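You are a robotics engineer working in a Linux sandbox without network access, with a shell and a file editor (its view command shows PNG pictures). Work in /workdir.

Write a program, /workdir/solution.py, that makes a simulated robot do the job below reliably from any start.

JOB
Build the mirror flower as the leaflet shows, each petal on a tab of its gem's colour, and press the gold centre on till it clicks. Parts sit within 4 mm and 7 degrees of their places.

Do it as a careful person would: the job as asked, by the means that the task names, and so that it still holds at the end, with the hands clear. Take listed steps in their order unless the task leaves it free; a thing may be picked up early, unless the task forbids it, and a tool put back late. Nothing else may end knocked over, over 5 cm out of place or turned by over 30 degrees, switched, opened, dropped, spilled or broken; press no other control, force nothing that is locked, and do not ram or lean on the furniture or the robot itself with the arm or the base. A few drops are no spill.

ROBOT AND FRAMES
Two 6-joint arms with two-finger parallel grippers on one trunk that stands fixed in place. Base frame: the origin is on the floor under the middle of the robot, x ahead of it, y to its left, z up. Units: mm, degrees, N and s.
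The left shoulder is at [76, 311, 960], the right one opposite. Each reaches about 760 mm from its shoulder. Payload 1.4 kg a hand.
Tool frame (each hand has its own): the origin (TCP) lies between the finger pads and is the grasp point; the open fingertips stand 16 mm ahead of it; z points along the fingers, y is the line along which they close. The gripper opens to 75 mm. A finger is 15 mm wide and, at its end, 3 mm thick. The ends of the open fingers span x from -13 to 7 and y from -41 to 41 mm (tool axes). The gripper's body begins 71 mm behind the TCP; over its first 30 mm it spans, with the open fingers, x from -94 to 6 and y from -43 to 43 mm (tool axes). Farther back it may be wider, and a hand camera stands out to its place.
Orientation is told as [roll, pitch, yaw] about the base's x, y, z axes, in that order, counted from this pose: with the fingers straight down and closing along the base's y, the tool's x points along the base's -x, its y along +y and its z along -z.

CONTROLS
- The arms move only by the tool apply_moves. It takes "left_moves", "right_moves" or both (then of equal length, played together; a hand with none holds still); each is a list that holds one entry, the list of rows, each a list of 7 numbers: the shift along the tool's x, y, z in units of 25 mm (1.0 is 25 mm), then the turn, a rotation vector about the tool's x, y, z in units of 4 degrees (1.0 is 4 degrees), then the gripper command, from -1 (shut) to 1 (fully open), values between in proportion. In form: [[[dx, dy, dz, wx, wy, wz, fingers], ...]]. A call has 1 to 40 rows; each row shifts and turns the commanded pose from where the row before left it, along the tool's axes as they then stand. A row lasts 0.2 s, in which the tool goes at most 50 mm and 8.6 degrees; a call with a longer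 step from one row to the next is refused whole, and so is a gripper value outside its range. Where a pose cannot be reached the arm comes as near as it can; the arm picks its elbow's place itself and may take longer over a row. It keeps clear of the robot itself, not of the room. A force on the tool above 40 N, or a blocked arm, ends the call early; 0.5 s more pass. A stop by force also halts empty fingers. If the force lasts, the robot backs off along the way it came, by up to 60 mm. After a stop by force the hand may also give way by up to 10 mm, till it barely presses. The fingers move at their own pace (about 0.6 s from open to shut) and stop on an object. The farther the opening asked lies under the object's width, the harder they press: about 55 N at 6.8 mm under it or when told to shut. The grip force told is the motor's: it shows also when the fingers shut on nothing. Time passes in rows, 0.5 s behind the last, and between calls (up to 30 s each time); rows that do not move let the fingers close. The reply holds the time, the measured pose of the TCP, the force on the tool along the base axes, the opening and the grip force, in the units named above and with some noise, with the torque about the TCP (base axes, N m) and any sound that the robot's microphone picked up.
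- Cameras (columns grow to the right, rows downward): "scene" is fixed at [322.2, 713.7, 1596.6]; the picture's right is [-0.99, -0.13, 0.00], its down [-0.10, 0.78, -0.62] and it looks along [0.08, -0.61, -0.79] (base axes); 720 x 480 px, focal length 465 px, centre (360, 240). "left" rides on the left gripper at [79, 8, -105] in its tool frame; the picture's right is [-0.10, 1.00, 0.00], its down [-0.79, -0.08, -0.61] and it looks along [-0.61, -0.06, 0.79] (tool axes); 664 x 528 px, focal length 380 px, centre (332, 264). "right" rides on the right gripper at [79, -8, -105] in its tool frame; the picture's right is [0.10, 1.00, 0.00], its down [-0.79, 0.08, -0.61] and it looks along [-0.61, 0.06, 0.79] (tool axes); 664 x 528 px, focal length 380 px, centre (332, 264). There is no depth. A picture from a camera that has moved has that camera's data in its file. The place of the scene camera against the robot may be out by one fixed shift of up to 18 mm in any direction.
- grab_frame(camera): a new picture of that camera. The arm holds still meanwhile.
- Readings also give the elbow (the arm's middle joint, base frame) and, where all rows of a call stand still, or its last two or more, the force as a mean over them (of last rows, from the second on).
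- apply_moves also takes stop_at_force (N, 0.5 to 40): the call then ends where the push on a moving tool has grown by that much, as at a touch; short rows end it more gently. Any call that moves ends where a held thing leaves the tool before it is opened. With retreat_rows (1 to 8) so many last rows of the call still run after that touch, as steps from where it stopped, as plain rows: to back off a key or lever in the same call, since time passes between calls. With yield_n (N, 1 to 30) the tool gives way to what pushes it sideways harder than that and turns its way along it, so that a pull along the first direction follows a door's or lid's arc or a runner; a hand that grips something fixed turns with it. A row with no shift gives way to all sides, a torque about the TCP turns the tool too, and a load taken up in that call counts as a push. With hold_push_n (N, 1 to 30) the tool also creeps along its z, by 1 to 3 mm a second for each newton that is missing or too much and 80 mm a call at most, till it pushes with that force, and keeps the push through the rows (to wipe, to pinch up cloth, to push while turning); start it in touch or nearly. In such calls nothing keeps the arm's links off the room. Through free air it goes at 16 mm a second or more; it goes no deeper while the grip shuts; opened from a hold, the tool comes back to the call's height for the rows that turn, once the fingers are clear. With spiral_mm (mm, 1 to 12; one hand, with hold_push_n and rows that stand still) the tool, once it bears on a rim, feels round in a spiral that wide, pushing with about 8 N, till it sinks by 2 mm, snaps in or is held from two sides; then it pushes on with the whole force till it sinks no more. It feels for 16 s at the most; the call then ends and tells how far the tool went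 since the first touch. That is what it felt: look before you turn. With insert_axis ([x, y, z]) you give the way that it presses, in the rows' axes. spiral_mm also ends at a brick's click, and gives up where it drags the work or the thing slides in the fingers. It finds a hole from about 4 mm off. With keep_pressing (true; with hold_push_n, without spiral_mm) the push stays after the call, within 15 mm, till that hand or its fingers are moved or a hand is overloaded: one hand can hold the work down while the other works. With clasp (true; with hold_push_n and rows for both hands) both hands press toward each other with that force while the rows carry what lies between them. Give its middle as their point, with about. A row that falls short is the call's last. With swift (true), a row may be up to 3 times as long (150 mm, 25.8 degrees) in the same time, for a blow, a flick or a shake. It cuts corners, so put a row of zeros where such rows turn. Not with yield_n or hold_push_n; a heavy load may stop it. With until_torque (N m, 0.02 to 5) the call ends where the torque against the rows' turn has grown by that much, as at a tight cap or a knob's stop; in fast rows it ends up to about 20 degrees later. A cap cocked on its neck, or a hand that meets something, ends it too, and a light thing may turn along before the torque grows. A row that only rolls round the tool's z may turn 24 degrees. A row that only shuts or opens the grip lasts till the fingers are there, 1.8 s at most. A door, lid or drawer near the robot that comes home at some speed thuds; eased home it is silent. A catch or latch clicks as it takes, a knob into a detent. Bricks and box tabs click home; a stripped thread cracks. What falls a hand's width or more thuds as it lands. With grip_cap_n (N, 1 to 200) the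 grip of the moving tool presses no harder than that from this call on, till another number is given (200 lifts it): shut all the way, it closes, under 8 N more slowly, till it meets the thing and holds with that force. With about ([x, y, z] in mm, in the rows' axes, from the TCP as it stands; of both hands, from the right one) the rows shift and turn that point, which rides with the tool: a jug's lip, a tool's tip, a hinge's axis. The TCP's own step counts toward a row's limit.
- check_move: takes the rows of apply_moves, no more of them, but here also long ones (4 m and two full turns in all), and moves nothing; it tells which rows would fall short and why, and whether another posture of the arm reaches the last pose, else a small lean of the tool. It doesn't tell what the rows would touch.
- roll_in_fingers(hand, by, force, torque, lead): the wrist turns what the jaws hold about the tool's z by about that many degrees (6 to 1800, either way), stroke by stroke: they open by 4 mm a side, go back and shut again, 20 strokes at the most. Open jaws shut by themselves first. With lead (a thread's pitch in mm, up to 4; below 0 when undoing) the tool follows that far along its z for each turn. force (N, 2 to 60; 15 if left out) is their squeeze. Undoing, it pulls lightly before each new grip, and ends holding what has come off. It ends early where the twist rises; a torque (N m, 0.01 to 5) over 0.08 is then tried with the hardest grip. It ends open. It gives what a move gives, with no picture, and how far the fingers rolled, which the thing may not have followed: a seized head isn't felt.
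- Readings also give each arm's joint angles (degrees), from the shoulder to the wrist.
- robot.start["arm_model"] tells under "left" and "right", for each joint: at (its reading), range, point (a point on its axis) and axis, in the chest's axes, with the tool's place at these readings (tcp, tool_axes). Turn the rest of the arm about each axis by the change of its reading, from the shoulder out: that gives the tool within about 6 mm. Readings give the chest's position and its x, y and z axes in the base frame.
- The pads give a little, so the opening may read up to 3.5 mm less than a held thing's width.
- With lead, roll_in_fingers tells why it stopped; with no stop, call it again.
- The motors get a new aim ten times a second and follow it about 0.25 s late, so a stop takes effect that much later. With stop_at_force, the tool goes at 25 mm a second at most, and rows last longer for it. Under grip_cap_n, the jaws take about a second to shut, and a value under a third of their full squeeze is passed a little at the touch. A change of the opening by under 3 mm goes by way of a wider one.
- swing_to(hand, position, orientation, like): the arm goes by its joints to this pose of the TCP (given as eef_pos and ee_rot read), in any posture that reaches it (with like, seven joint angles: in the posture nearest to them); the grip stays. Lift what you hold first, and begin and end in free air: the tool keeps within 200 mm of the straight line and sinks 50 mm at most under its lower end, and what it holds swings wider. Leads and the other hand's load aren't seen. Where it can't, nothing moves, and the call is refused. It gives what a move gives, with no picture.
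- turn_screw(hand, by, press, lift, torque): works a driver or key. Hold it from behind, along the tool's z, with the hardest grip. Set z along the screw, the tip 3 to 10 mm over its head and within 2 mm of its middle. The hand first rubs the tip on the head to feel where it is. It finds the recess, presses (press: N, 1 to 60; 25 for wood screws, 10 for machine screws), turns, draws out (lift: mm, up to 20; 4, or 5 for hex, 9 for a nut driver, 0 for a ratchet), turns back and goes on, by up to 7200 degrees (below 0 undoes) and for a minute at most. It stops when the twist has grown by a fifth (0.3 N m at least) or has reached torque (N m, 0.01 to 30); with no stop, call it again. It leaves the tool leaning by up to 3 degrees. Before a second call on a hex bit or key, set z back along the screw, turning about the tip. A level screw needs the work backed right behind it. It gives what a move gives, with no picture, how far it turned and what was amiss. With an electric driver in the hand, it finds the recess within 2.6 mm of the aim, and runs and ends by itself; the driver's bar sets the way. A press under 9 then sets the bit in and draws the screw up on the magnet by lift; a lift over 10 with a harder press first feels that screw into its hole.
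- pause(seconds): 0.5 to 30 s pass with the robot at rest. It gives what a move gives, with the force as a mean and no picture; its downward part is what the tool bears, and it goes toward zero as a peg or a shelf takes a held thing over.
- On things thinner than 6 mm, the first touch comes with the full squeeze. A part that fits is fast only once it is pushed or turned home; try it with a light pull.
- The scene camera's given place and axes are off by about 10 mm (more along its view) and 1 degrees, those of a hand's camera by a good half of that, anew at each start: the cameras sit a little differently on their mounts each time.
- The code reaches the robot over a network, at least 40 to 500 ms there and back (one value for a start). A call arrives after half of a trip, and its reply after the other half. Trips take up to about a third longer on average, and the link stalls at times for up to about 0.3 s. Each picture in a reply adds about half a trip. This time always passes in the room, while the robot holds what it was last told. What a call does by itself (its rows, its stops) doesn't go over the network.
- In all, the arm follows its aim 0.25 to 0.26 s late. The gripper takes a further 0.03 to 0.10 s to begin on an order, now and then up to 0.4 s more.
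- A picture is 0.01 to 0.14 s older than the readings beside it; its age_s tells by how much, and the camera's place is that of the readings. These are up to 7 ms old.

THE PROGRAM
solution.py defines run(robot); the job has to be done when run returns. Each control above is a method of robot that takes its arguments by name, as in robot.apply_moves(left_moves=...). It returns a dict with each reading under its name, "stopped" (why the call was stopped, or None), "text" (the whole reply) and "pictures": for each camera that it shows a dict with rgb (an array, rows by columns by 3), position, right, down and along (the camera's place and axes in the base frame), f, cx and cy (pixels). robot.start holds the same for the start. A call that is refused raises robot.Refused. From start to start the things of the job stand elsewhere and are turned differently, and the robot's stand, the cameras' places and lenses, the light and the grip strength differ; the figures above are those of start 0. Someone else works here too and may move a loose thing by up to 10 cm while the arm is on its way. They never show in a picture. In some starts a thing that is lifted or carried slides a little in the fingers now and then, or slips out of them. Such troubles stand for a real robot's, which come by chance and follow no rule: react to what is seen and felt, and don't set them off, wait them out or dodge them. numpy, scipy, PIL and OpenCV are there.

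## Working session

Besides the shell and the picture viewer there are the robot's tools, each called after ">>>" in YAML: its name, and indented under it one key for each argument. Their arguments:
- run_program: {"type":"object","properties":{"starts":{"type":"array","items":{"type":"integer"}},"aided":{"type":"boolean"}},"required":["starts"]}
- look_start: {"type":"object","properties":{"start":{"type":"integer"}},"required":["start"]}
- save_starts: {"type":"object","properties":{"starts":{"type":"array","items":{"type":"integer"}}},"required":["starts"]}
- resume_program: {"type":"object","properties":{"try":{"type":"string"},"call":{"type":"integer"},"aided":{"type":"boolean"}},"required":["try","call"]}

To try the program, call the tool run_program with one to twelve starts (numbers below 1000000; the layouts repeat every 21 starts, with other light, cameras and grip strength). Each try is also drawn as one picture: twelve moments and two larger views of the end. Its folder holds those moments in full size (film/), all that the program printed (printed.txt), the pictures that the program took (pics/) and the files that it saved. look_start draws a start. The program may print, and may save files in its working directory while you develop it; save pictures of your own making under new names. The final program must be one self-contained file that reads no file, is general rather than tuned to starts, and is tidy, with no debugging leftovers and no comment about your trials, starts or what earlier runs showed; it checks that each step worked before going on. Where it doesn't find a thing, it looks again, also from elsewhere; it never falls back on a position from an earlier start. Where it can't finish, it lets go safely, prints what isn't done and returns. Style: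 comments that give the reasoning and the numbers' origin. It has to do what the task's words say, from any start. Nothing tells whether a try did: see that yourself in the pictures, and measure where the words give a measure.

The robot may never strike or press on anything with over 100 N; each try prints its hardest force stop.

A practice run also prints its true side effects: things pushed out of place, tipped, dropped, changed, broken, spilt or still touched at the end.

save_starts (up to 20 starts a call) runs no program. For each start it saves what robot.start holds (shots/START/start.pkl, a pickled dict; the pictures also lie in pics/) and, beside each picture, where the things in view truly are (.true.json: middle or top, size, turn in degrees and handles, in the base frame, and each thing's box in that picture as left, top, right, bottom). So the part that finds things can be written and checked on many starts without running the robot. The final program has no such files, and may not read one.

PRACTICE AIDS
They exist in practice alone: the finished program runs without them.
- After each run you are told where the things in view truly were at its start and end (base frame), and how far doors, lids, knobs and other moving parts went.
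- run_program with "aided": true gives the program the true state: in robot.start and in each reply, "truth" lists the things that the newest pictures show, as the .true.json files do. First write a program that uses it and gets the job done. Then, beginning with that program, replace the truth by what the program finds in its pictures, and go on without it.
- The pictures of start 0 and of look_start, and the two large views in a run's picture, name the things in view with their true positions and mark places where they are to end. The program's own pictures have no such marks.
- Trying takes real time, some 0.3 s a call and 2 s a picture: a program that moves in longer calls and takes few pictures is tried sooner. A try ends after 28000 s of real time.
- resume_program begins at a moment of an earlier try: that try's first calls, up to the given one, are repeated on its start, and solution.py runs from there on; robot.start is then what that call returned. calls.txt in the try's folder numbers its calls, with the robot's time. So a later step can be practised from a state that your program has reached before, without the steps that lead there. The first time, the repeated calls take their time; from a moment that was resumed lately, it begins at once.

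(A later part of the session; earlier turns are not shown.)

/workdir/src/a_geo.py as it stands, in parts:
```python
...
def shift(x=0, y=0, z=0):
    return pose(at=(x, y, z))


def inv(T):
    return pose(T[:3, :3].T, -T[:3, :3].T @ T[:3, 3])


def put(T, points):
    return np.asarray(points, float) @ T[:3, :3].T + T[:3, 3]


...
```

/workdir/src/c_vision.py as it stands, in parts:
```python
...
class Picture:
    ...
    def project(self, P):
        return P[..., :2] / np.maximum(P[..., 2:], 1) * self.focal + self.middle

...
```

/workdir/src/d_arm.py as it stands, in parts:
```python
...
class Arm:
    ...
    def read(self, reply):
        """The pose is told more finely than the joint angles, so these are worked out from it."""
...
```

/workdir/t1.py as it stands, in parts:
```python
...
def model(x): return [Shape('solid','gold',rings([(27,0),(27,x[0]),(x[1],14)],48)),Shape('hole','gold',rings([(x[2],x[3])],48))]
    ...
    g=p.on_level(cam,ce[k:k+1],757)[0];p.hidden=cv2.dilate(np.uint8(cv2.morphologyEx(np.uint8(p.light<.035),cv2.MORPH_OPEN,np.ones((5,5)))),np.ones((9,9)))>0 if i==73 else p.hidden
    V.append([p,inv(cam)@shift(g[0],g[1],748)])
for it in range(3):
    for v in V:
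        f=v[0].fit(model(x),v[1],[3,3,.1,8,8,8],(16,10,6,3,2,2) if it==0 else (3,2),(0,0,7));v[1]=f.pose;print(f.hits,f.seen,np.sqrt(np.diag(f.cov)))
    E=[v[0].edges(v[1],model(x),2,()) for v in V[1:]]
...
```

View /workdir/v/t.png

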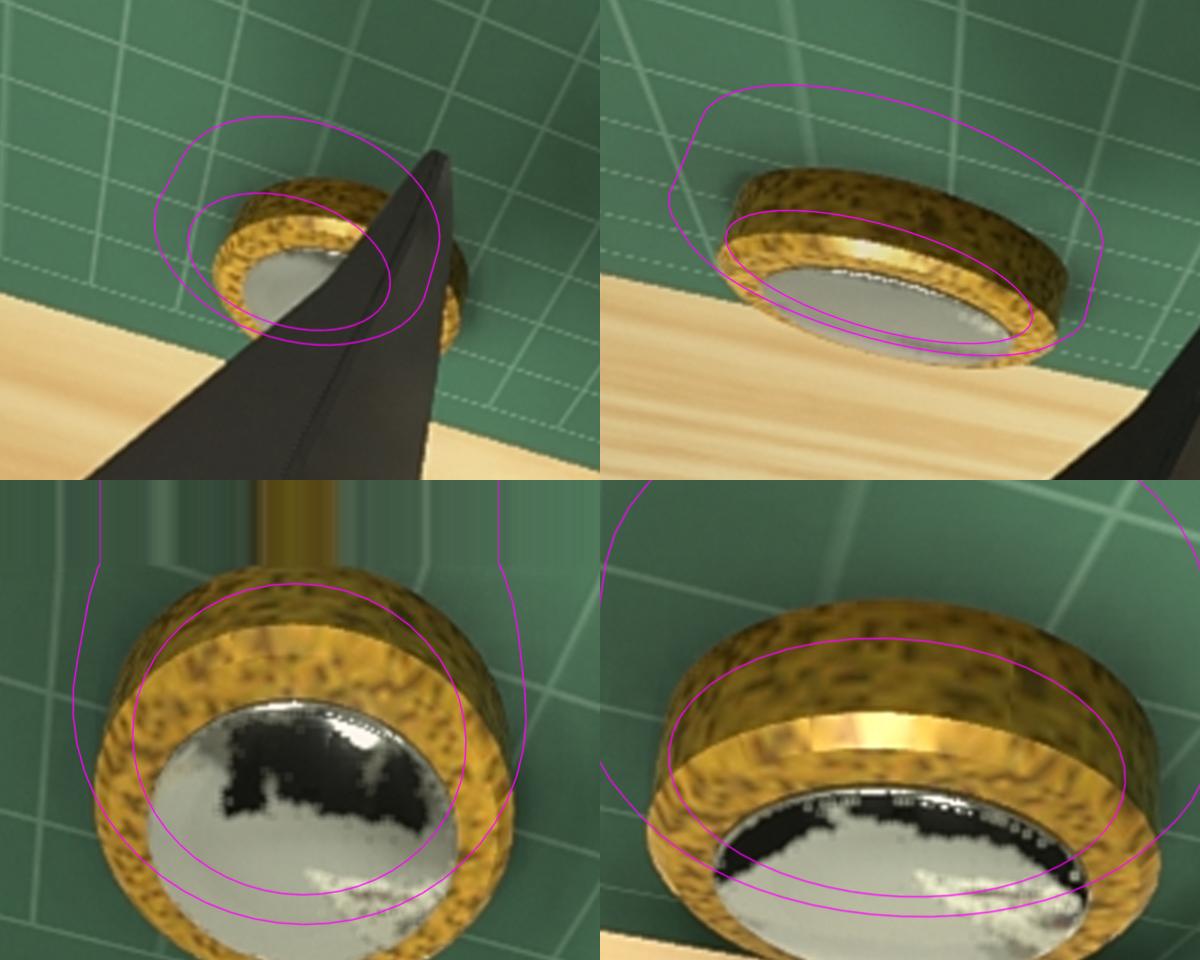

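```bash
cd /workdir; python3 - <<'EOF'
s=open('t1.py').read()
s=s.replace("    V.append([p,inv(cam)@shift(g[0],g[1],748)])","""    T=inv(cam)@shift(g[0],g[1],748);a=np.radians(np.arange(0,360,20));Dn=np.c_[np.cos(a),np.sin(a)];sup=(np.argwhere(lab==k)[:,::-1]@Dn.T).max(0)
    T=shift(*least_squares(lambda t:(p.project(put(shift(*t)@T,model(x)[0].points))@Dn.T).max(0)-sup,np.zeros(3),loss='soft_l1').x)@T
    V.append([p,T])""").replace("(16,10,6,3,2,2)","(6,3,2,2)")
open('t1.py','w').write(s)
EOF
python3 t1.py | tail -10
```

```text
[11.  4.] [29 19] [2.74 2.71 0.1  5.66 0.99 5.22]
[79. 62.] [99 62] [0.46 0.49 0.1  1.42 0.25 0.55]
[119.  96.] [131 101] [0.46 0.4  0.1  0.35 0.09 0.48]
[153.  91.] [163 102] [0.29 0.26 0.1  0.33 0.09 0.22]
[11.49 24.53 19.97 14.67] 0.1674260690015822
[12.  5.] [29 19] [2.72 2.65 0.1  5.66 0.98 5.18]
[79. 63.] [99 63] [0.46 0.48 0.1  1.42 0.24 0.54]
[119.  95.] [131 101] [0.46 0.41 0.1  0.35 0.09 0.48]
[153.  91.] [163 102] [0.28 0.26 0.1  0.33 0.09 0.22]
[11.47 24.61 19.97 14.68] 0.16820054132171433
```

View /workdir/v/t.png

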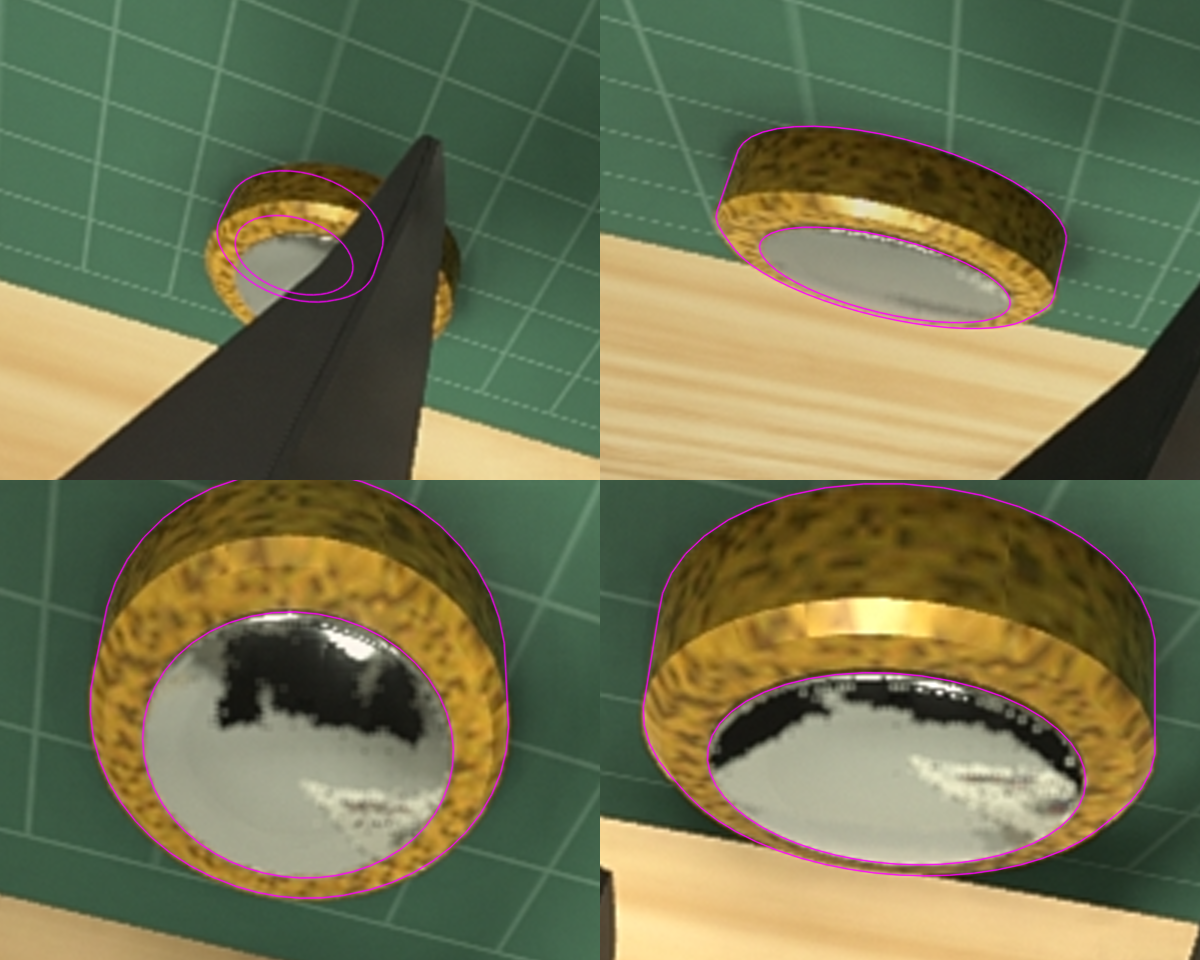

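```bash
cd /workdir; ls; cat build.sh; cat src/a_geo.py src/b_shapes.py
```

```text
__pycache__
an3.pkl
an3.py
an4.py
arm0.py
build.sh
dbg.py
disc_fit.pkl
fing3.pkl
fing4.pkl
fingcams.pkl
fingcams2.pkl
gridfit.pkl
mont.py
old
pics
runs
shots
solution.py
src
start0
t1.py
v
vis1.py
#!/bin/bash
# usage: build.sh module... ; appends the development wrapper
cd /workdir; cat src/a_geo.py src/b_shapes.py src/c_vision.py src/d_arm.py $(for m in "$@"; do echo src/$m.py; done) > solution.py; python3 -m py_compile solution.py
import itertools
from collections import namedtuple

import cv2
import numpy as np
from scipy.optimize import linear_sum_assignment
from scipy.spatial.transform import Rotation

# ---------------------------------------------------------------------------------------------
# Poses are 4 x 4 matrices in mm; a twist is a turn vector in degrees and then a shift.
# ---------------------------------------------------------------------------------------------


def pose(turn=np.eye(3), at=(0, 0, 0)):
    T = np.eye(4)
    T[:3, :3], T[:3, 3] = turn, at
    return T


def shift(x=0, y=0, z=0):
    return pose(at=(x, y, z))


def inv(T):
    return pose(T[:3, :3].T, -T[:3, :3].T @ T[:3, 3])


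def put(T, points):
    return np.asarray(points, float) @ T[:3, :3].T + T[:3, 3]


def about(axis, degrees):
    c, s = np.cos(np.radians(degrees)), np.sin(np.radians(degrees))
    i, j = (axis + 1) % 3, (axis + 2) % 3
    T = np.eye(4)
    T[i, i], T[i, j], T[j, i], T[j, j] = c, -s, s, c
    return T


def rx(degrees):
    return about(0, degrees)


def ry(degrees):
    return about(1, degrees)


def rz(degrees):
    return about(2, degrees)


def twist(v):
    return pose(Rotation.from_rotvec(v[:3], degrees=True).as_matrix(), v[3:6])


def untwist(T):
    return np.r_[Rotation.from_matrix(T[:3, :3]).as_rotvec(degrees=True), T[:3, 3]]


def wrap(degrees):
    return (degrees + 180) % 360 - 180


def bearing(v):
    return np.degrees(np.arctan2(v[1], v[0]))


def slope(T):
    """Angle between a part's z and the vertical."""
    return np.degrees(np.arccos(np.clip(T[2, 2], -1, 1)))


def gap(A, B):
    """Level distance between the origins of two poses."""
    return np.hypot(*(A[:2, 3] - B[:2, 3]))


def slopes_of(f, x, step=1e-3):
    """Jacobian of f at x."""
    y = f(x)
    return np.array([(f(x + step * e) - y) / step for e in np.eye(len(x))]).T


# ---------------------------------------------------------------------------------------------
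# The arm's six joints. Lengths and ranges are those of robot.start["arm_model"]; `side` is +1
# for the left arm and -1 for the right.
# ---------------------------------------------------------------------------------------------

DOWN = np.diag([-1., 1, -1, 1])
UPPER_ARM, FOREARM, FOREARM_OFFSET, WRIST = 264, 245, 60, 74
TCP_IN_WRIST = np.array([44, 0, 166.3])
# The ranges less some 5 degrees for the lead over friction. The elbow is straight at 14.
LOWEST = np.array([-140, -80, 22, -84, 8, -113])
HIGHEST = np.array([140, 110, 165, 84, 172, 113])


def shoulder(side):
    return np.array([60., 300 * side, 960])


def hand(heading, lean):
    """The fingers point down, leaning out by `lean` toward `heading`; the camera is behind them."""
    return rz(heading) @ ry(-lean) @ DOWN


def heading_of(T):
    return bearing(T[:3, 1]) - 90


def forward(side, q):
    return (shift(*shoulder(side)) @ rz(-side * q[0]) @ shift(x=20) @ ry(q[1])
            @ shift(z=UPPER_ARM) @ ry(q[2]) @ shift(-FOREARM_OFFSET, 0, FOREARM) @ ry(q[3])
            @ shift(z=WRIST) @ rx(-side * (q[4] - 90)) @ rz(-side * q[5]) @ shift(*TCP_IN_WRIST))


def backward(side, T):
    """Joint angles with the elbow up. A pose out of reach gives angles at their limits."""
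    x, y, z = T[:3, :3].T
    wrist = put(T, -TCP_IN_WRIST) - shoulder(side)
    swing = np.arctan2(wrist[1], wrist[0])
    out = np.array([np.cos(swing), np.sin(swing), 0])
    pitch = np.arctan2(z @ out, z[2]) % (2 * np.pi)
    r, h = wrist @ out - WRIST * np.sin(pitch) - 20, wrist[2] - WRIST * np.cos(pitch)
    fore, kink = np.hypot(FOREARM, FOREARM_OFFSET), np.arctan2(FOREARM_OFFSET, FOREARM)
    cosine = (r * r + h * h - UPPER_ARM ** 2 - fore ** 2) / (2 * UPPER_ARM * fore)
    bend = max(np.arccos(np.clip(cosine, -1, 1)), np.radians(LOWEST[2]) - kink)
    upper = np.arctan2(r, h) - np.arctan2(fore * np.sin(bend), UPPER_ARM + fore * np.cos(bend))
    ahead = out * np.cos(pitch) - [0, 0, np.sin(pitch)]
    return np.degrees([-side * swing, upper, bend + kink, pitch - upper - bend - kink,
                       np.pi / 2 + side * np.arcsin(z[1] * out[0] - z[0] * out[1]),
                       side * np.arctan2(y @ ahead, x @ ahead)]).clip(LOWEST, HIGHEST)


# ---------------------------------------------------------------------------------------------
# The kit and the fingers, as measured from camera pictures. A shape is a convex "solid", a flat
# "face" or a "hole" in a face; its colour tells it from its surroundings.
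# ---------------------------------------------------------------------------------------------

Shape = namedtuple("Shape", "kind colour points")

PLATE = 6                             # a petal's thickness
SLOT = 45                             # radius of the tabs, and so x of a petal's slot
TAB_TOP = {"red": 11, "blue": 18}     # above the disc
SEAT = {"red": 0, "blue": PLATE}      # the small petals lie on the large ones
GEM = {"red": 85.8, "blue": 71.8}     # x of the gem
MAT = -10                             # the mat's top against the disc's; the table is 8 lower
DISC_RADIUS = 130
HALF_OUTLINE = {
    "red": [(14.2, 0), (19.9, 5.4), (27.5, 12.3), (35.2, 18.4), (43.4, 23.4), (51.6, 27.5),
            (59.9, 30.9), (68, 33.6), (76.1, 35.5), (82, 36.4), (87, 36.7), (92, 36.3),
            (96.7, 35.1), (100.9, 32.7), (103.9, 29), (106.1, 25), (106.6, 20.5), (106.5, 16.6),
            (110, 14.2), (113.2, 11.3), (115.3, 7.7), (116.4, 4), (116.8, 0)],
    "blue": [(14.2, 0), (20, 4.4), (27.7, 10.1), (35.6, 15), (43.7, 18.8), (51.9, 21.7),
             (58, 23.3), (64, 24.4), (69, 24.8), (73.4, 24.5), (77.9, 23.6), (82, 22),
             (86.2, 19.7), (89.8, 16.5), (92.7, 12.7), (94.7, 8.6), (95.7, 4.2), (96.1, 0)]}


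def rings(profile, corners=24, x=0):
    """Points of a turned body with the given (radius, height) steps."""
    a = np.arange(corners) * 2 * np.pi / corners
    return np.vstack([np.c_[x + r * np.cos(a), r * np.sin(a), np.full(corners, z)]
                      for r, z in profile])


def oblong(length, width, z):
    return np.array([[SLOT + a * length / 2, b * width / 2, z]
                     for a, b in ((-1, -1), (1, -1), (1, 1), (-1, 1))])


def outline(colour, z):
    half = np.array(HALF_OUTLINE[colour])
    whole = np.vstack([half, half[-2:0:-1] * [1, -1]])
    return np.c_[whole, np.full(len(whole), z)]


def tab_colour(k):
    return ("red", "blue")[k % 2]


def tab(k):
    """Tab k stands at 36 k degrees. Its hipped roof steers a slot that is up to 2 mm off."""
    top = TAB_TOP[tab_colour(k)]
    body = np.vstack([oblong(18, 5, 0), oblong(18, 5, top - 3.55), oblong(14.6, 1.6, top)])
    return Shape("solid", tab_colour(k), put(rz(36 * k), body))


def petal(colour):
    """x runs from the flower's middle through the slot to the gem; z = 0 is the underside."""
    return [Shape("face", "grey", outline(colour, PLATE)),
            Shape("hole", "grey", oblong(18.65, 5.7, PLATE)),
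            Shape("solid", colour, rings([(10.33, 6), (10.33, 16.4), (5.9, 20)], 12, GEM[colour]))]


def finger(side, opening):
    """One finger's outline as its hand's camera sees it, in the tool's frame."""
    edge = np.array([(6, 24.5, -60), (6.9, 23.2, -50.5), (6.9, 7.4, -13), (6.9, 2.5, 14.4),
                     (6, 0, 14.4), (-3.9, 0, 13.8), (-17, 0, 1.2), (-45, 0.7, -38.4),
                     (-60, 0.7, -60)])
    return Shape("face", "black", (edge + [0, opening / 2, 0]) * [1, side, 1])


DISC = [tab(k) for k in range(10)] + [
    Shape("solid", "gold", rings([(8, 0), (8, 14.6)])),                   # the peg
    Shape("solid", "gold", rings([(3.8, 15), (3.8, 22.9), (2.6, 24.1)])),  # and its pin
    Shape("face", "white", rings([(DISC_RADIUS, 0)], 128))]
PART = {"red": petal("red"), "blue": petal("blue")}
PALM = Shape("solid", "black", np.array(list(itertools.product((-60, 8), (-70, 70), (-75, -55)))))
```

```bash
cd /workdir; cat src/c_vision.py
```

```text
# ---------------------------------------------------------------------------------------------
# Vision: known shapes are laid over a picture and drawn to the edges in it.
# ---------------------------------------------------------------------------------------------

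LINEAR = ((np.arange(256) / 255) ** 2.2).astype(np.float32)
MAT_COLOUR = np.array([.39, 1, .66])   # in linear light in which the marble is white
# The least step across an edge, as a share of the brightness there, that isn't grain or shading.
LEAST_STEP = {"red": .08, "blue": .06, "gold": .05, "grey": .25, "white": .15, "black": .3}

Fit = namedtuple("Fit", "pose cov hits seen")


def white_balance(rgb):
    """Gains that give the green mat its known colour, or None if it isn't in view."""
    image = cv2.blur(LINEAR[rgb], (3, 3))
    r, g, b = image.transpose(2, 0, 1)
    mat = (g * g > 2.6 * r * b) & (g > 1.15 * r) & (g > .8 * b) & (g > .03)
    if mat.sum() < 3000:
        return None
    return np.float32(MAT_COLOUR / np.median(image[mat] / g[mat][:, None], 0))


def sample(image, uv):
    flat = np.float32(uv).reshape(len(uv), -1, 2)
    values = cv2.remap(image, flat, None, cv2.INTER_LINEAR, borderMode=cv2.BORDER_REPLICATE)
    return values.reshape(uv.shape[:-1])


class Picture:
    """All poses given to a picture are in its camera's frame."""

    def __init__(self, shot, gains):
        self.rgb = shot["rgb"]
        self.focal = shot["f"]
        self.middle = np.array([shot["cx"], shot["cy"]]) - .5
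        self.size = np.array(self.rgb.shape[1::-1])
        image = LINEAR[self.rgb]
        # Clipped highlights are white already: the gains would tint them.
        clipped = np.clip((image.max(2, keepdims=True) - .8) * 5, 0, 1)
        r, g, b = (image * (gains + (1 - gains) * clipped)).transpose(2, 0, 1)
        low, self.light = np.minimum(np.minimum(r, g), b), np.maximum(np.maximum(r, g), b)
        self.maps = {"red": r - (g + b) / 2, "blue": b - (r + g) / 2, "gold": r - b,
                     "grey": 2 * low - self.light, "white": low, "black": -self.light}
        self.hidden = np.zeros(r.shape, bool)

    def project(self, P):
        return P[..., :2] / np.maximum(P[..., 2:], 1) * self.focal + self.middle

    def shows(self, P, border=4):
        uv = self.project(P)
        inside = (P[..., 2] > 20) & (uv > border).all(-1) & (uv < self.size - 1 - border).all(-1)
        u, v = np.moveaxis(np.int32(np.where(inside[..., None], uv, 0).round()), -1, 0)
        return inside & ~self.hidden[v, u]

    def on_level(self, camera, uv, z):
        """Where the rays through these pixels meet the height z, for a camera at that pose."""
        rays = np.c_[(uv - self.middle) / self.focal, np.ones(len(uv))] @ camera[:3, :3].T
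        return camera[:3, 3] + rays * (z - camera[2, 3]) / np.minimum(rays[:, 2:], -1e-3)

    def rim(self, T, shape):
        if shape.kind != "solid":
            return shape.points
        uv = np.float32(self.project(put(T, shape.points)))
        return shape.points[cv2.convexHull(uv, returnPoints=False)[:, 0]]

    def mask(self, T, shape, grow=2):
        uv = np.int32(self.project(put(T, self.rim(T, shape))).clip(-2e4, 2e4).round())
        painted = np.zeros(self.hidden.shape, np.uint8)
        cv2.fillPoly(painted, [uv], 1)
        cv2.polylines(painted, [uv], True, 1, 2 * grow + 1)
        return painted > 0

    def blobs(self, colour):
        """Middles and areas of the strongly red or blue patches."""
        tint, light = (cv2.GaussianBlur(m, (0, 0), .7) for m in (self.maps[colour], self.light))
        patch = (tint > {"red": .6, "blue": .5}[colour] * light + .004) & ~self.hidden
        _, _, stats, middles = cv2.connectedComponentsWithStats(np.uint8(patch))
        large = stats[1:, 4] >= 12
        return middles[1:][large], stats[1:, 4][large]

    def marks(self, T, shape):
        """Points 3 pixels apart on a shape's rim, clear of corners, and the rim's normals."""
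        X = self.rim(T, shape)
        P = put(T, X)
        run = np.roll(self.project(P), -1, 0) - self.project(P)
        length = np.maximum(np.linalg.norm(run, axis=1), 1e-9)
        way = run / length[:, None]
        ahead = (P[:, 2] > 20) & (np.roll(P[:, 2], -1) > 20) & (length < 1500)
        ends = np.r_[0, np.cumsum(length * ahead)]
        along = np.arange(1.5, ends[-1], 3)
        a = np.searchsorted(ends, along) - 1
        b, along = (a + 1) % len(X), along - ends[a]
        corner = (way * np.roll(way, 1, 0)).sum(1) < .85
        points = X[a] + (X[b] - X[a]) * (along / length[a])[:, None]
        keep = ~(corner[a] & (along < 1.5)) & ~(corner[b] & (length[a] - along < 1.5))
        keep &= self.shows(put(T, points))
        out = np.sign(np.cross(P, np.roll(P, -1, 0)).sum(0) @ P.mean(0))
        out *= -1 if shape.kind == "hole" else 1
        return points[keep], way[a[keep]][:, ::-1] * [out, -out]

    def steps(self, colour, uv, normals, reach):
        """How far along each normal the colour ends, and how clearly."""
        d = np.arange(-reach - 3, reach + 3.01, .5)
        sideways = np.arange(-1, 2)[:, None] * (normals[:, ::-1] * [1, -1])[:, None, None]
        grid = uv[:, None, None] + d[:, None, None] * normals[:, None, None] + sideways
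        x = np.arange(-5, 6) * .5
        kernel = -x * np.exp(-x * x / 2)
        windows = np.lib.stride_tricks.sliding_window_view
        step = windows(sample(self.maps[colour], grid).mean(2), 11, 1) @ kernel / kernel[:5].sum()
        share = step / (windows(sample(self.light, grid[:, :, 1]), 11, 1).mean(2) + .02)
        before, here, after, d = step[:, :-2], step[:, 1:-1], step[:, 2:], d[6:-6]
        clarity = np.minimum(share[:, 1:-1], 1) * (here >= before) * (here >= after)
        best = np.arange(len(uv)), np.argmax(clarity * np.exp(-.5 * (d / reach) ** 2), 1)
        bend = np.minimum(before - 2 * here + after, -1e-9)[best]
        return d[best[1]] + np.clip((before - after)[best] / bend / 4, -.5, .5), clarity[best]

    def edges(self, T, shapes, reach, covers):
        """Rim points with the edges found for them. A solid or a cover hides what is lower."""
        blinds = [(s, self.mask(T, s), s.points[:, 2].max() - .3)
                  for s in [*shapes, *covers] if s.kind == "solid"]
        found = []
        for n, shape in enumerate(shapes):
            X, normals = self.marks(T, shape)
            uv = self.project(put(T, X))
            u, v = np.int32(uv.round()).T
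            free = np.ones(len(X), bool)
            for other, mask, top in blinds:
                if other is not shape:
                    free &= ~mask[v, u] | (X[:, 2] > top)
            if free.any():
                X, normals, uv = X[free], normals[free], uv[free]
                d, clarity = self.steps(shape.colour, uv, normals, reach)
                found.append((X, normals, uv + normals * d[:, None],
                              clarity > LEAST_STEP[shape.colour], np.full(len(X), n)))
        return [np.concatenate(column) for column in zip(*found)]

    def fit(self, shapes, guess, sigma, reaches, pivot=(0, 0, 0), covers=()):
        """The pose near `guess` (spread `sigma`, about `pivot`) that lays the shapes on their
        edges, sought within each of `reaches` pixels in turn. Tells for each shape how many of
        its rim points were in view and how many of them lie on an edge."""
        C, T = shift(*pivot), guess
        # Blur moves the edges of faces and of solids by a fraction of a pixel each: fit that too.
        prior, bloom = np.diag(1 / np.r_[sigma, .25, .25] ** 2), np.zeros(2)
        solid = np.array([s.kind == "solid" for s in shapes])
        for reach in reaches:
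            found = self.edges(T, shapes, reach, covers)
            if not found:
                return Fit(guess, np.diag(np.square(sigma)), *np.zeros((2, len(shapes))))
            X, normals, uv, clear, which = found
            kinds = np.c_[solid[which], ~solid[which]] * 1.
            for scale in np.maximum(reach / np.array([2, 2, 4, 4, 4]), .5):
                P = put(T, X)
                miss = ((uv - self.project(P)) * normals).sum(1) - kinds @ bloom
                pull = np.c_[normals, -(normals * P[:, :2]).sum(1) / P[:, 2]]
                pull = pull * self.focal / P[:, 2:] @ T[:3, :3]
                J = np.c_[np.radians(np.cross(X - pivot, pull)), pull, kinds]
                # Neighbouring points share their errors, so each counts as thrice as uncertain.
                weight = clear / (1 + (miss / scale) ** 2) ** 2 / (3 * scale) ** 2
                cov = np.linalg.inv(J.T @ (J * weight[:, None]) + prior)
                off = np.r_[untwist(inv(guess @ C) @ T @ C), bloom]
                step = cov @ (J.T @ (weight * miss) - prior @ off)
                T, bloom = T @ C @ twist(step) @ inv(C), bloom + step[6:]
        hits = np.bincount(which, clear & (abs(miss) < 1), len(shapes))
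        return Fit(T, cov[:6, :6], hits, np.bincount(which, minlength=len(shapes)))


def share(fit, which=slice(None)):
    """The share of the rim points in view that lie on an edge."""
    return np.sum(fit.hits[which]) / max(np.sum(fit.seen[which]), 10)
```

```bash
cd /workdir; cat src/d_arm.py
```

```text
# ---------------------------------------------------------------------------------------------
# The arms. Their joints are soft springs with friction, so they are steered joint by joint.
# The figures are degrees from the shoulder to the wrist, measured from readings and pictures.
# ---------------------------------------------------------------------------------------------

FRICTION = np.array([.42, 1.75, .85, 1.15, 1.05, .72])   # a moving joint trails by this much
DROOP = np.array([0, .3, .1, 0, 0, 0])                   # reading less command without friction
PLAY = np.array([.45, .06, .02, .05, .13, .07])          # the link trails this share further
SCATTER = np.array([.1, .2, .3, .2, .1, .1])             # of where a joint comes to rest
MID_POSTURE = np.array([30, 45, 75, 40, 90, 0])
# How far these may be out: each joint's zero, its gain (a radian), the shoulder's place, and the
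# fingers' pose on the wrist.
ARM_ERRORS = np.r_[[1.5] * 5, 2.5, [.6] * 6, 3, 3, 1, [.3] * 3, [.8] * 3]
FULL_OPENING = 75


class Trouble(Exception):
    """A step didn't work out."""


class Arm:
    def __init__(self, robot, name, errors):
        self.robot, self.name, self.side = robot, name, 1 if name == "left" else -1
        self.errors = errors             # kept up to date by the calibration
        self.aperture = FULL_OPENING     # the opening asked for
        self.gains = np.ones(3, np.float32)
        self.read(robot.start)
        self.command = self.q.copy()
        shot = robot.start["pictures"][name]
        axes = Rotation.from_matrix(np.c_[shot["right"], shot["down"], shot["along"]])
        self.mount = inv(forward(self.side, self.q)) @ pose(axes.as_matrix(), shot["position"])

    def read(self, reply):
        """The pose is told more finely than the joint angles, so these are worked out from it."""
        roll, pitch, yaw = reply[self.name + "_ee_rot"]
        T = shift(*reply[self.name + "_eef_pos"]) @ rz(yaw) @ ry(pitch) @ rx(roll) @ DOWN
        self.q = np.delete(reply[self.name + "_joint angles"], 2)
        finer = backward(self.side, T)
        if abs(finer - self.q).max() < .5:
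            self.q = finer
        self.opening = reply[self.name + "_width"]
        self.reply = reply

    def misreading(self, q, errors):
        return errors[:6] + errors[6:12] * np.radians(q - MID_POSTURE)

    def links(self, errors=None):
        """The angles at which the links truly stand."""
        errors = self.errors if errors is None else errors
        lag = np.clip(self.q - self.command, -1.3 * FRICTION, 1.3 * FRICTION)
        return self.q + self.misreading(self.q, errors) + PLAY * lag

    def tool(self, links=None, errors=None):
        """The true pose of the fingers."""
        errors = self.errors if errors is None else errors
        links = self.links(errors) if links is None else links
        return shift(*errors[12:15]) @ forward(self.side, links) @ twist(errors[15:])

    def camera(self, errors=None):
        return self.tool(errors=errors) @ self.mount

    def solve(self, T):
        return backward(self.side, shift(*-self.errors[12:15]) @ T @ inv(twist(self.errors[15:])))

    def room(self, T):
        """Degrees left to the nearest joint limit at this pose; 0 if it is out of reach."""
        links = self.solve(T)
        return min((links - LOWEST).min(), (HIGHEST - links).min())

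    def centred(self, links):
        """The command that would give these link angles if there were no friction."""
        return links - self.misreading(links, self.errors) - DROOP

    def swing(self, T):
        """Go to a pose as the readings have it. Rows are steps from the last command, so this is
        also the way to know the command again after the robot has changed it by itself."""
        yaw, pitch, roll = Rotation.from_matrix((T @ DOWN)[:3, :3]).as_euler("ZYX", degrees=True)
        self.command = backward(self.side, T)
        self.read(self.robot.swing_to(hand=self.name, position=T[:3, 3].tolist(),
                                      orientation=[roll, pitch, yaw],
                                      like=np.insert(self.command, 2, 0).tolist()))

    def play(self, commands, **options):
        """One row for each set of joint commands, or more where a step is too long for a row."""
        rows, last = [], self.command
        for command in commands:
            step = untwist(inv(forward(self.side, last)) @ forward(self.side, command))
            parts = int(max(np.linalg.norm(step[:3]) / 8, np.linalg.norm(step[3:]) / 45)) + 1
            rows += list(np.linspace(last, command, parts + 1)[1:])
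            last = command
        for first in range(0, len(rows), 40):
            batch = [self.command, *rows[first:first + 40]]
            poses = [forward(self.side, q) for q in batch]
            steps = [untwist(inv(A) @ B) for A, B in zip(poses, poses[1:])]
            grip = 2 * self.aperture / FULL_OPENING - 1
            moves = [[np.r_[s[3:] / 25, s[:3] / 4, grip].tolist() for s in steps]]
            self.read(self.robot.apply_moves(**{self.name + "_moves": moves}, **options))
            self.command = batch[-1]
            if self.reply["stopped"] or "out of reach" in self.reply["text"]:
                why = self.reply["stopped"] or "out of reach"
                raise Trouble(f"the {self.name} arm stopped: {why}")

    def follow(self, path, rest=3):
        """Take the links along a path, each command leading its joint by the friction."""
        last, most = self.links(), FRICTION * (1 + PLAY)
        lead, commands = np.clip(self.command - self.centred(last), -most, most), []
        for links in path:
            lead = np.clip(lead + 6 * (links - last), -most, most)
            commands.append(self.centred(links) + lead)
            last = links
        self.play(commands + commands[-1:] * rest)

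    def polar(self, T):
        v, heading = T[:3, 3] - shoulder(self.side), heading_of(T)
        return np.r_[bearing(v), np.hypot(*v[:2]), v[2], wrap(heading - bearing(v)),
                     untwist(inv(hand(heading, 0)) @ T)[:3]]

    def move(self, *goals, pace=40, rest=3):
        """Go through these poses, easing in and out, at up to `pace` mm a row. The way is an arc
        about the shoulder, on which the hand keeps its height and what it holds stays level."""
        path, start = [], self.tool()
        for goal in goals:
            a, b = self.polar(start), self.polar(goal)
            turn = max(abs(self.solve(goal) - self.solve(start)).max(),
                       np.linalg.norm(untwist(inv(start) @ goal)[:3]))
            rows = int(1.6 * max(np.linalg.norm((goal - start)[:3, 3]), 5 * turn) / pace) + 2
            for t in (1 - np.cos(np.linspace(0, np.pi, rows + 1)[1:])) / 2:
                swing, r, z, twisted, *lean = a + t * (b - a)
                path.append(self.solve(shift(*shoulder(self.side)) @ rz(swing) @ shift(r, 0, z)
                                       @ hand(twisted, 0) @ twist(np.r_[lean, 0, 0, 0])))
            start = goal
        self.follow(path, rest)

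    def miss(self, goal, point, links=None):
        """The turn and the shift at a point of the tool that are left to the goal (base axes)."""
        T = self.tool(links)
        return np.r_[untwist(goal @ inv(T))[:3], put(goal, point) - put(T, point)]

    def nudge(self, goal, point, tolerance):
        """One small correction; False if none is needed or none would help.

        A joint that is eased out of its friction jumps by half a degree. A pulse of two rows
        moves it more finely: by 0.7 of what the pulse has over 1.25 times the friction. Each
        joint that moves adds its scatter, so the set with the least expected miss is taken."""
        links = self.links()
        miss = self.miss(goal, point) / tolerance
        if abs(miss).max() < 1:
            return False
        J = -slopes_of(lambda a: self.miss(goal, point, a), links) / np.c_[tolerance]
        options = []
        for used in itertools.product((0, 1), repeat=6):
            A = J * used
            change = np.linalg.solve(A.T @ A + .05 * np.eye(6), A.T @ miss)
            noise = np.square(A * np.hypot(SCATTER, .25 * change)).sum()
            options.append((np.square(miss - A @ change).sum() + noise, change))
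        change = min(options, key=lambda option: option[0])[1]
        if not change.any():
            return False
        if abs(change / FRICTION).max() > 1.2:
            self.follow([links + change * t for t in (.3, .6, .85, 1)])
        else:
            held, way = self.q - DROOP, np.sign(change)
            pulse = np.where(way, held + 1.25 * FRICTION * way + change / .7, self.command)
            stay = np.where(way, held + change + .5 * FRICTION * way, self.command)
            self.play([pulse, pulse, stay, stay])
        return True

    def settle(self, goal, point, tolerance, tries=5):
        for _ in range(tries):
            if not self.nudge(goal, point, np.array(tolerance)):
                break

    def grip(self, aperture, rows=3):
        self.aperture = aperture
        self.play([self.command] * rows)

    def look(self, masked=True):
        shot = self.robot.grab_frame(camera=self.name)["pictures"][self.name]
        picture = Picture(shot, self.gains)
        if masked:
            for shape in finger(1, self.opening), finger(-1, self.opening), PALM:
                picture.hidden |= picture.mask(inv(self.mount), shape, 4)
        return picture

    def find_fingers(self):
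        """Each camera sits up to 13 mm off its stated place; its view of the fingers tells where
        it is. Also takes the camera's white balance. False if the fingers don't show clearly."""
        picture = self.look(masked=False)
        gains = white_balance(picture.rgb)
        picture.hidden[385:] = True   # below this the palm is behind the fingers
        fingers, lens = [finger(side, self.opening) for side in (1, -1)], self.mount[:3, 3]
        rough = [picture.fit(fingers, inv(shift(0, y, z) @ self.mount), [.1] * 3 + [8] * 3,
                             (30, 15, 8, 4), lens) for y in (-7, 0, 7) for z in (-8, 8)]
        place = inv(max(rough, key=lambda fit: fit.hits.sum()).pose)[:3, 3]
        fit = picture.fit(fingers, inv(pose(self.mount[:3, :3], place)), [.4] * 3 + [3] * 3,
                          (3, 2, 2), place)
        if gains is None or share(fit) < .7:
            return False
        self.gains, self.mount = gains, inv(fit.pose)
        return True


class Calibration:
    """A Kalman filter over the disc's pose and both arms' errors, fed by pictures of the disc."""

    def __init__(self):
        # The disc lies level somewhere ahead, at about the height of a work table.
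        self.state = np.r_[500, 0, 758, 0, np.zeros(2 * len(ARM_ERRORS))]
        self.cov = np.diag(np.r_[200, 200, 15, 90, ARM_ERRORS, ARM_ERRORS] ** 2)

    @staticmethod
    def span(name):
        return np.arange(len(ARM_ERRORS)) + 4 + len(ARM_ERRORS) * (name == "right")

    def errors(self, name):
        span = self.span(name)
        return self.state[span[0]:span[-1] + 1]

    def disc(self, state=None):
        state = self.state if state is None else state
        return shift(*state[:3]) @ rz(state[3])

    def learn(self, arm, fit):
        """Take in where a picture shows the disc, unless that is at odds with all seen so far."""
        used = np.r_[0:4, self.span(arm.name)]
        state = self.state.copy()

        def miss(x):
            return untwist(inv(fit.pose) @ inv(arm.camera(x[4:])) @ self.disc(x))

        for _ in range(3):
            H = np.zeros((6, len(state)))
            H[:, used] = slopes_of(miss, state[used])
            joints = H[:, used[4:10]] * .06   # what the model leaves unexplained at each joint
            noise = fit.cov + joints @ joints.T + np.diag([.08] * 3 + [.25] * 3) ** 2
            weight = np.linalg.inv(H @ self.cov @ H.T + noise)
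            surprise = H @ (state - self.state) - miss(state[used])
            gain = self.cov @ H.T @ weight
            state = self.state + gain @ surprise
        self.surprise = surprise @ weight @ surprise
        if self.surprise > 80:
            return False
        self.state[:], self.cov = state, self.cov - gain @ H @ self.cov
        return True
```

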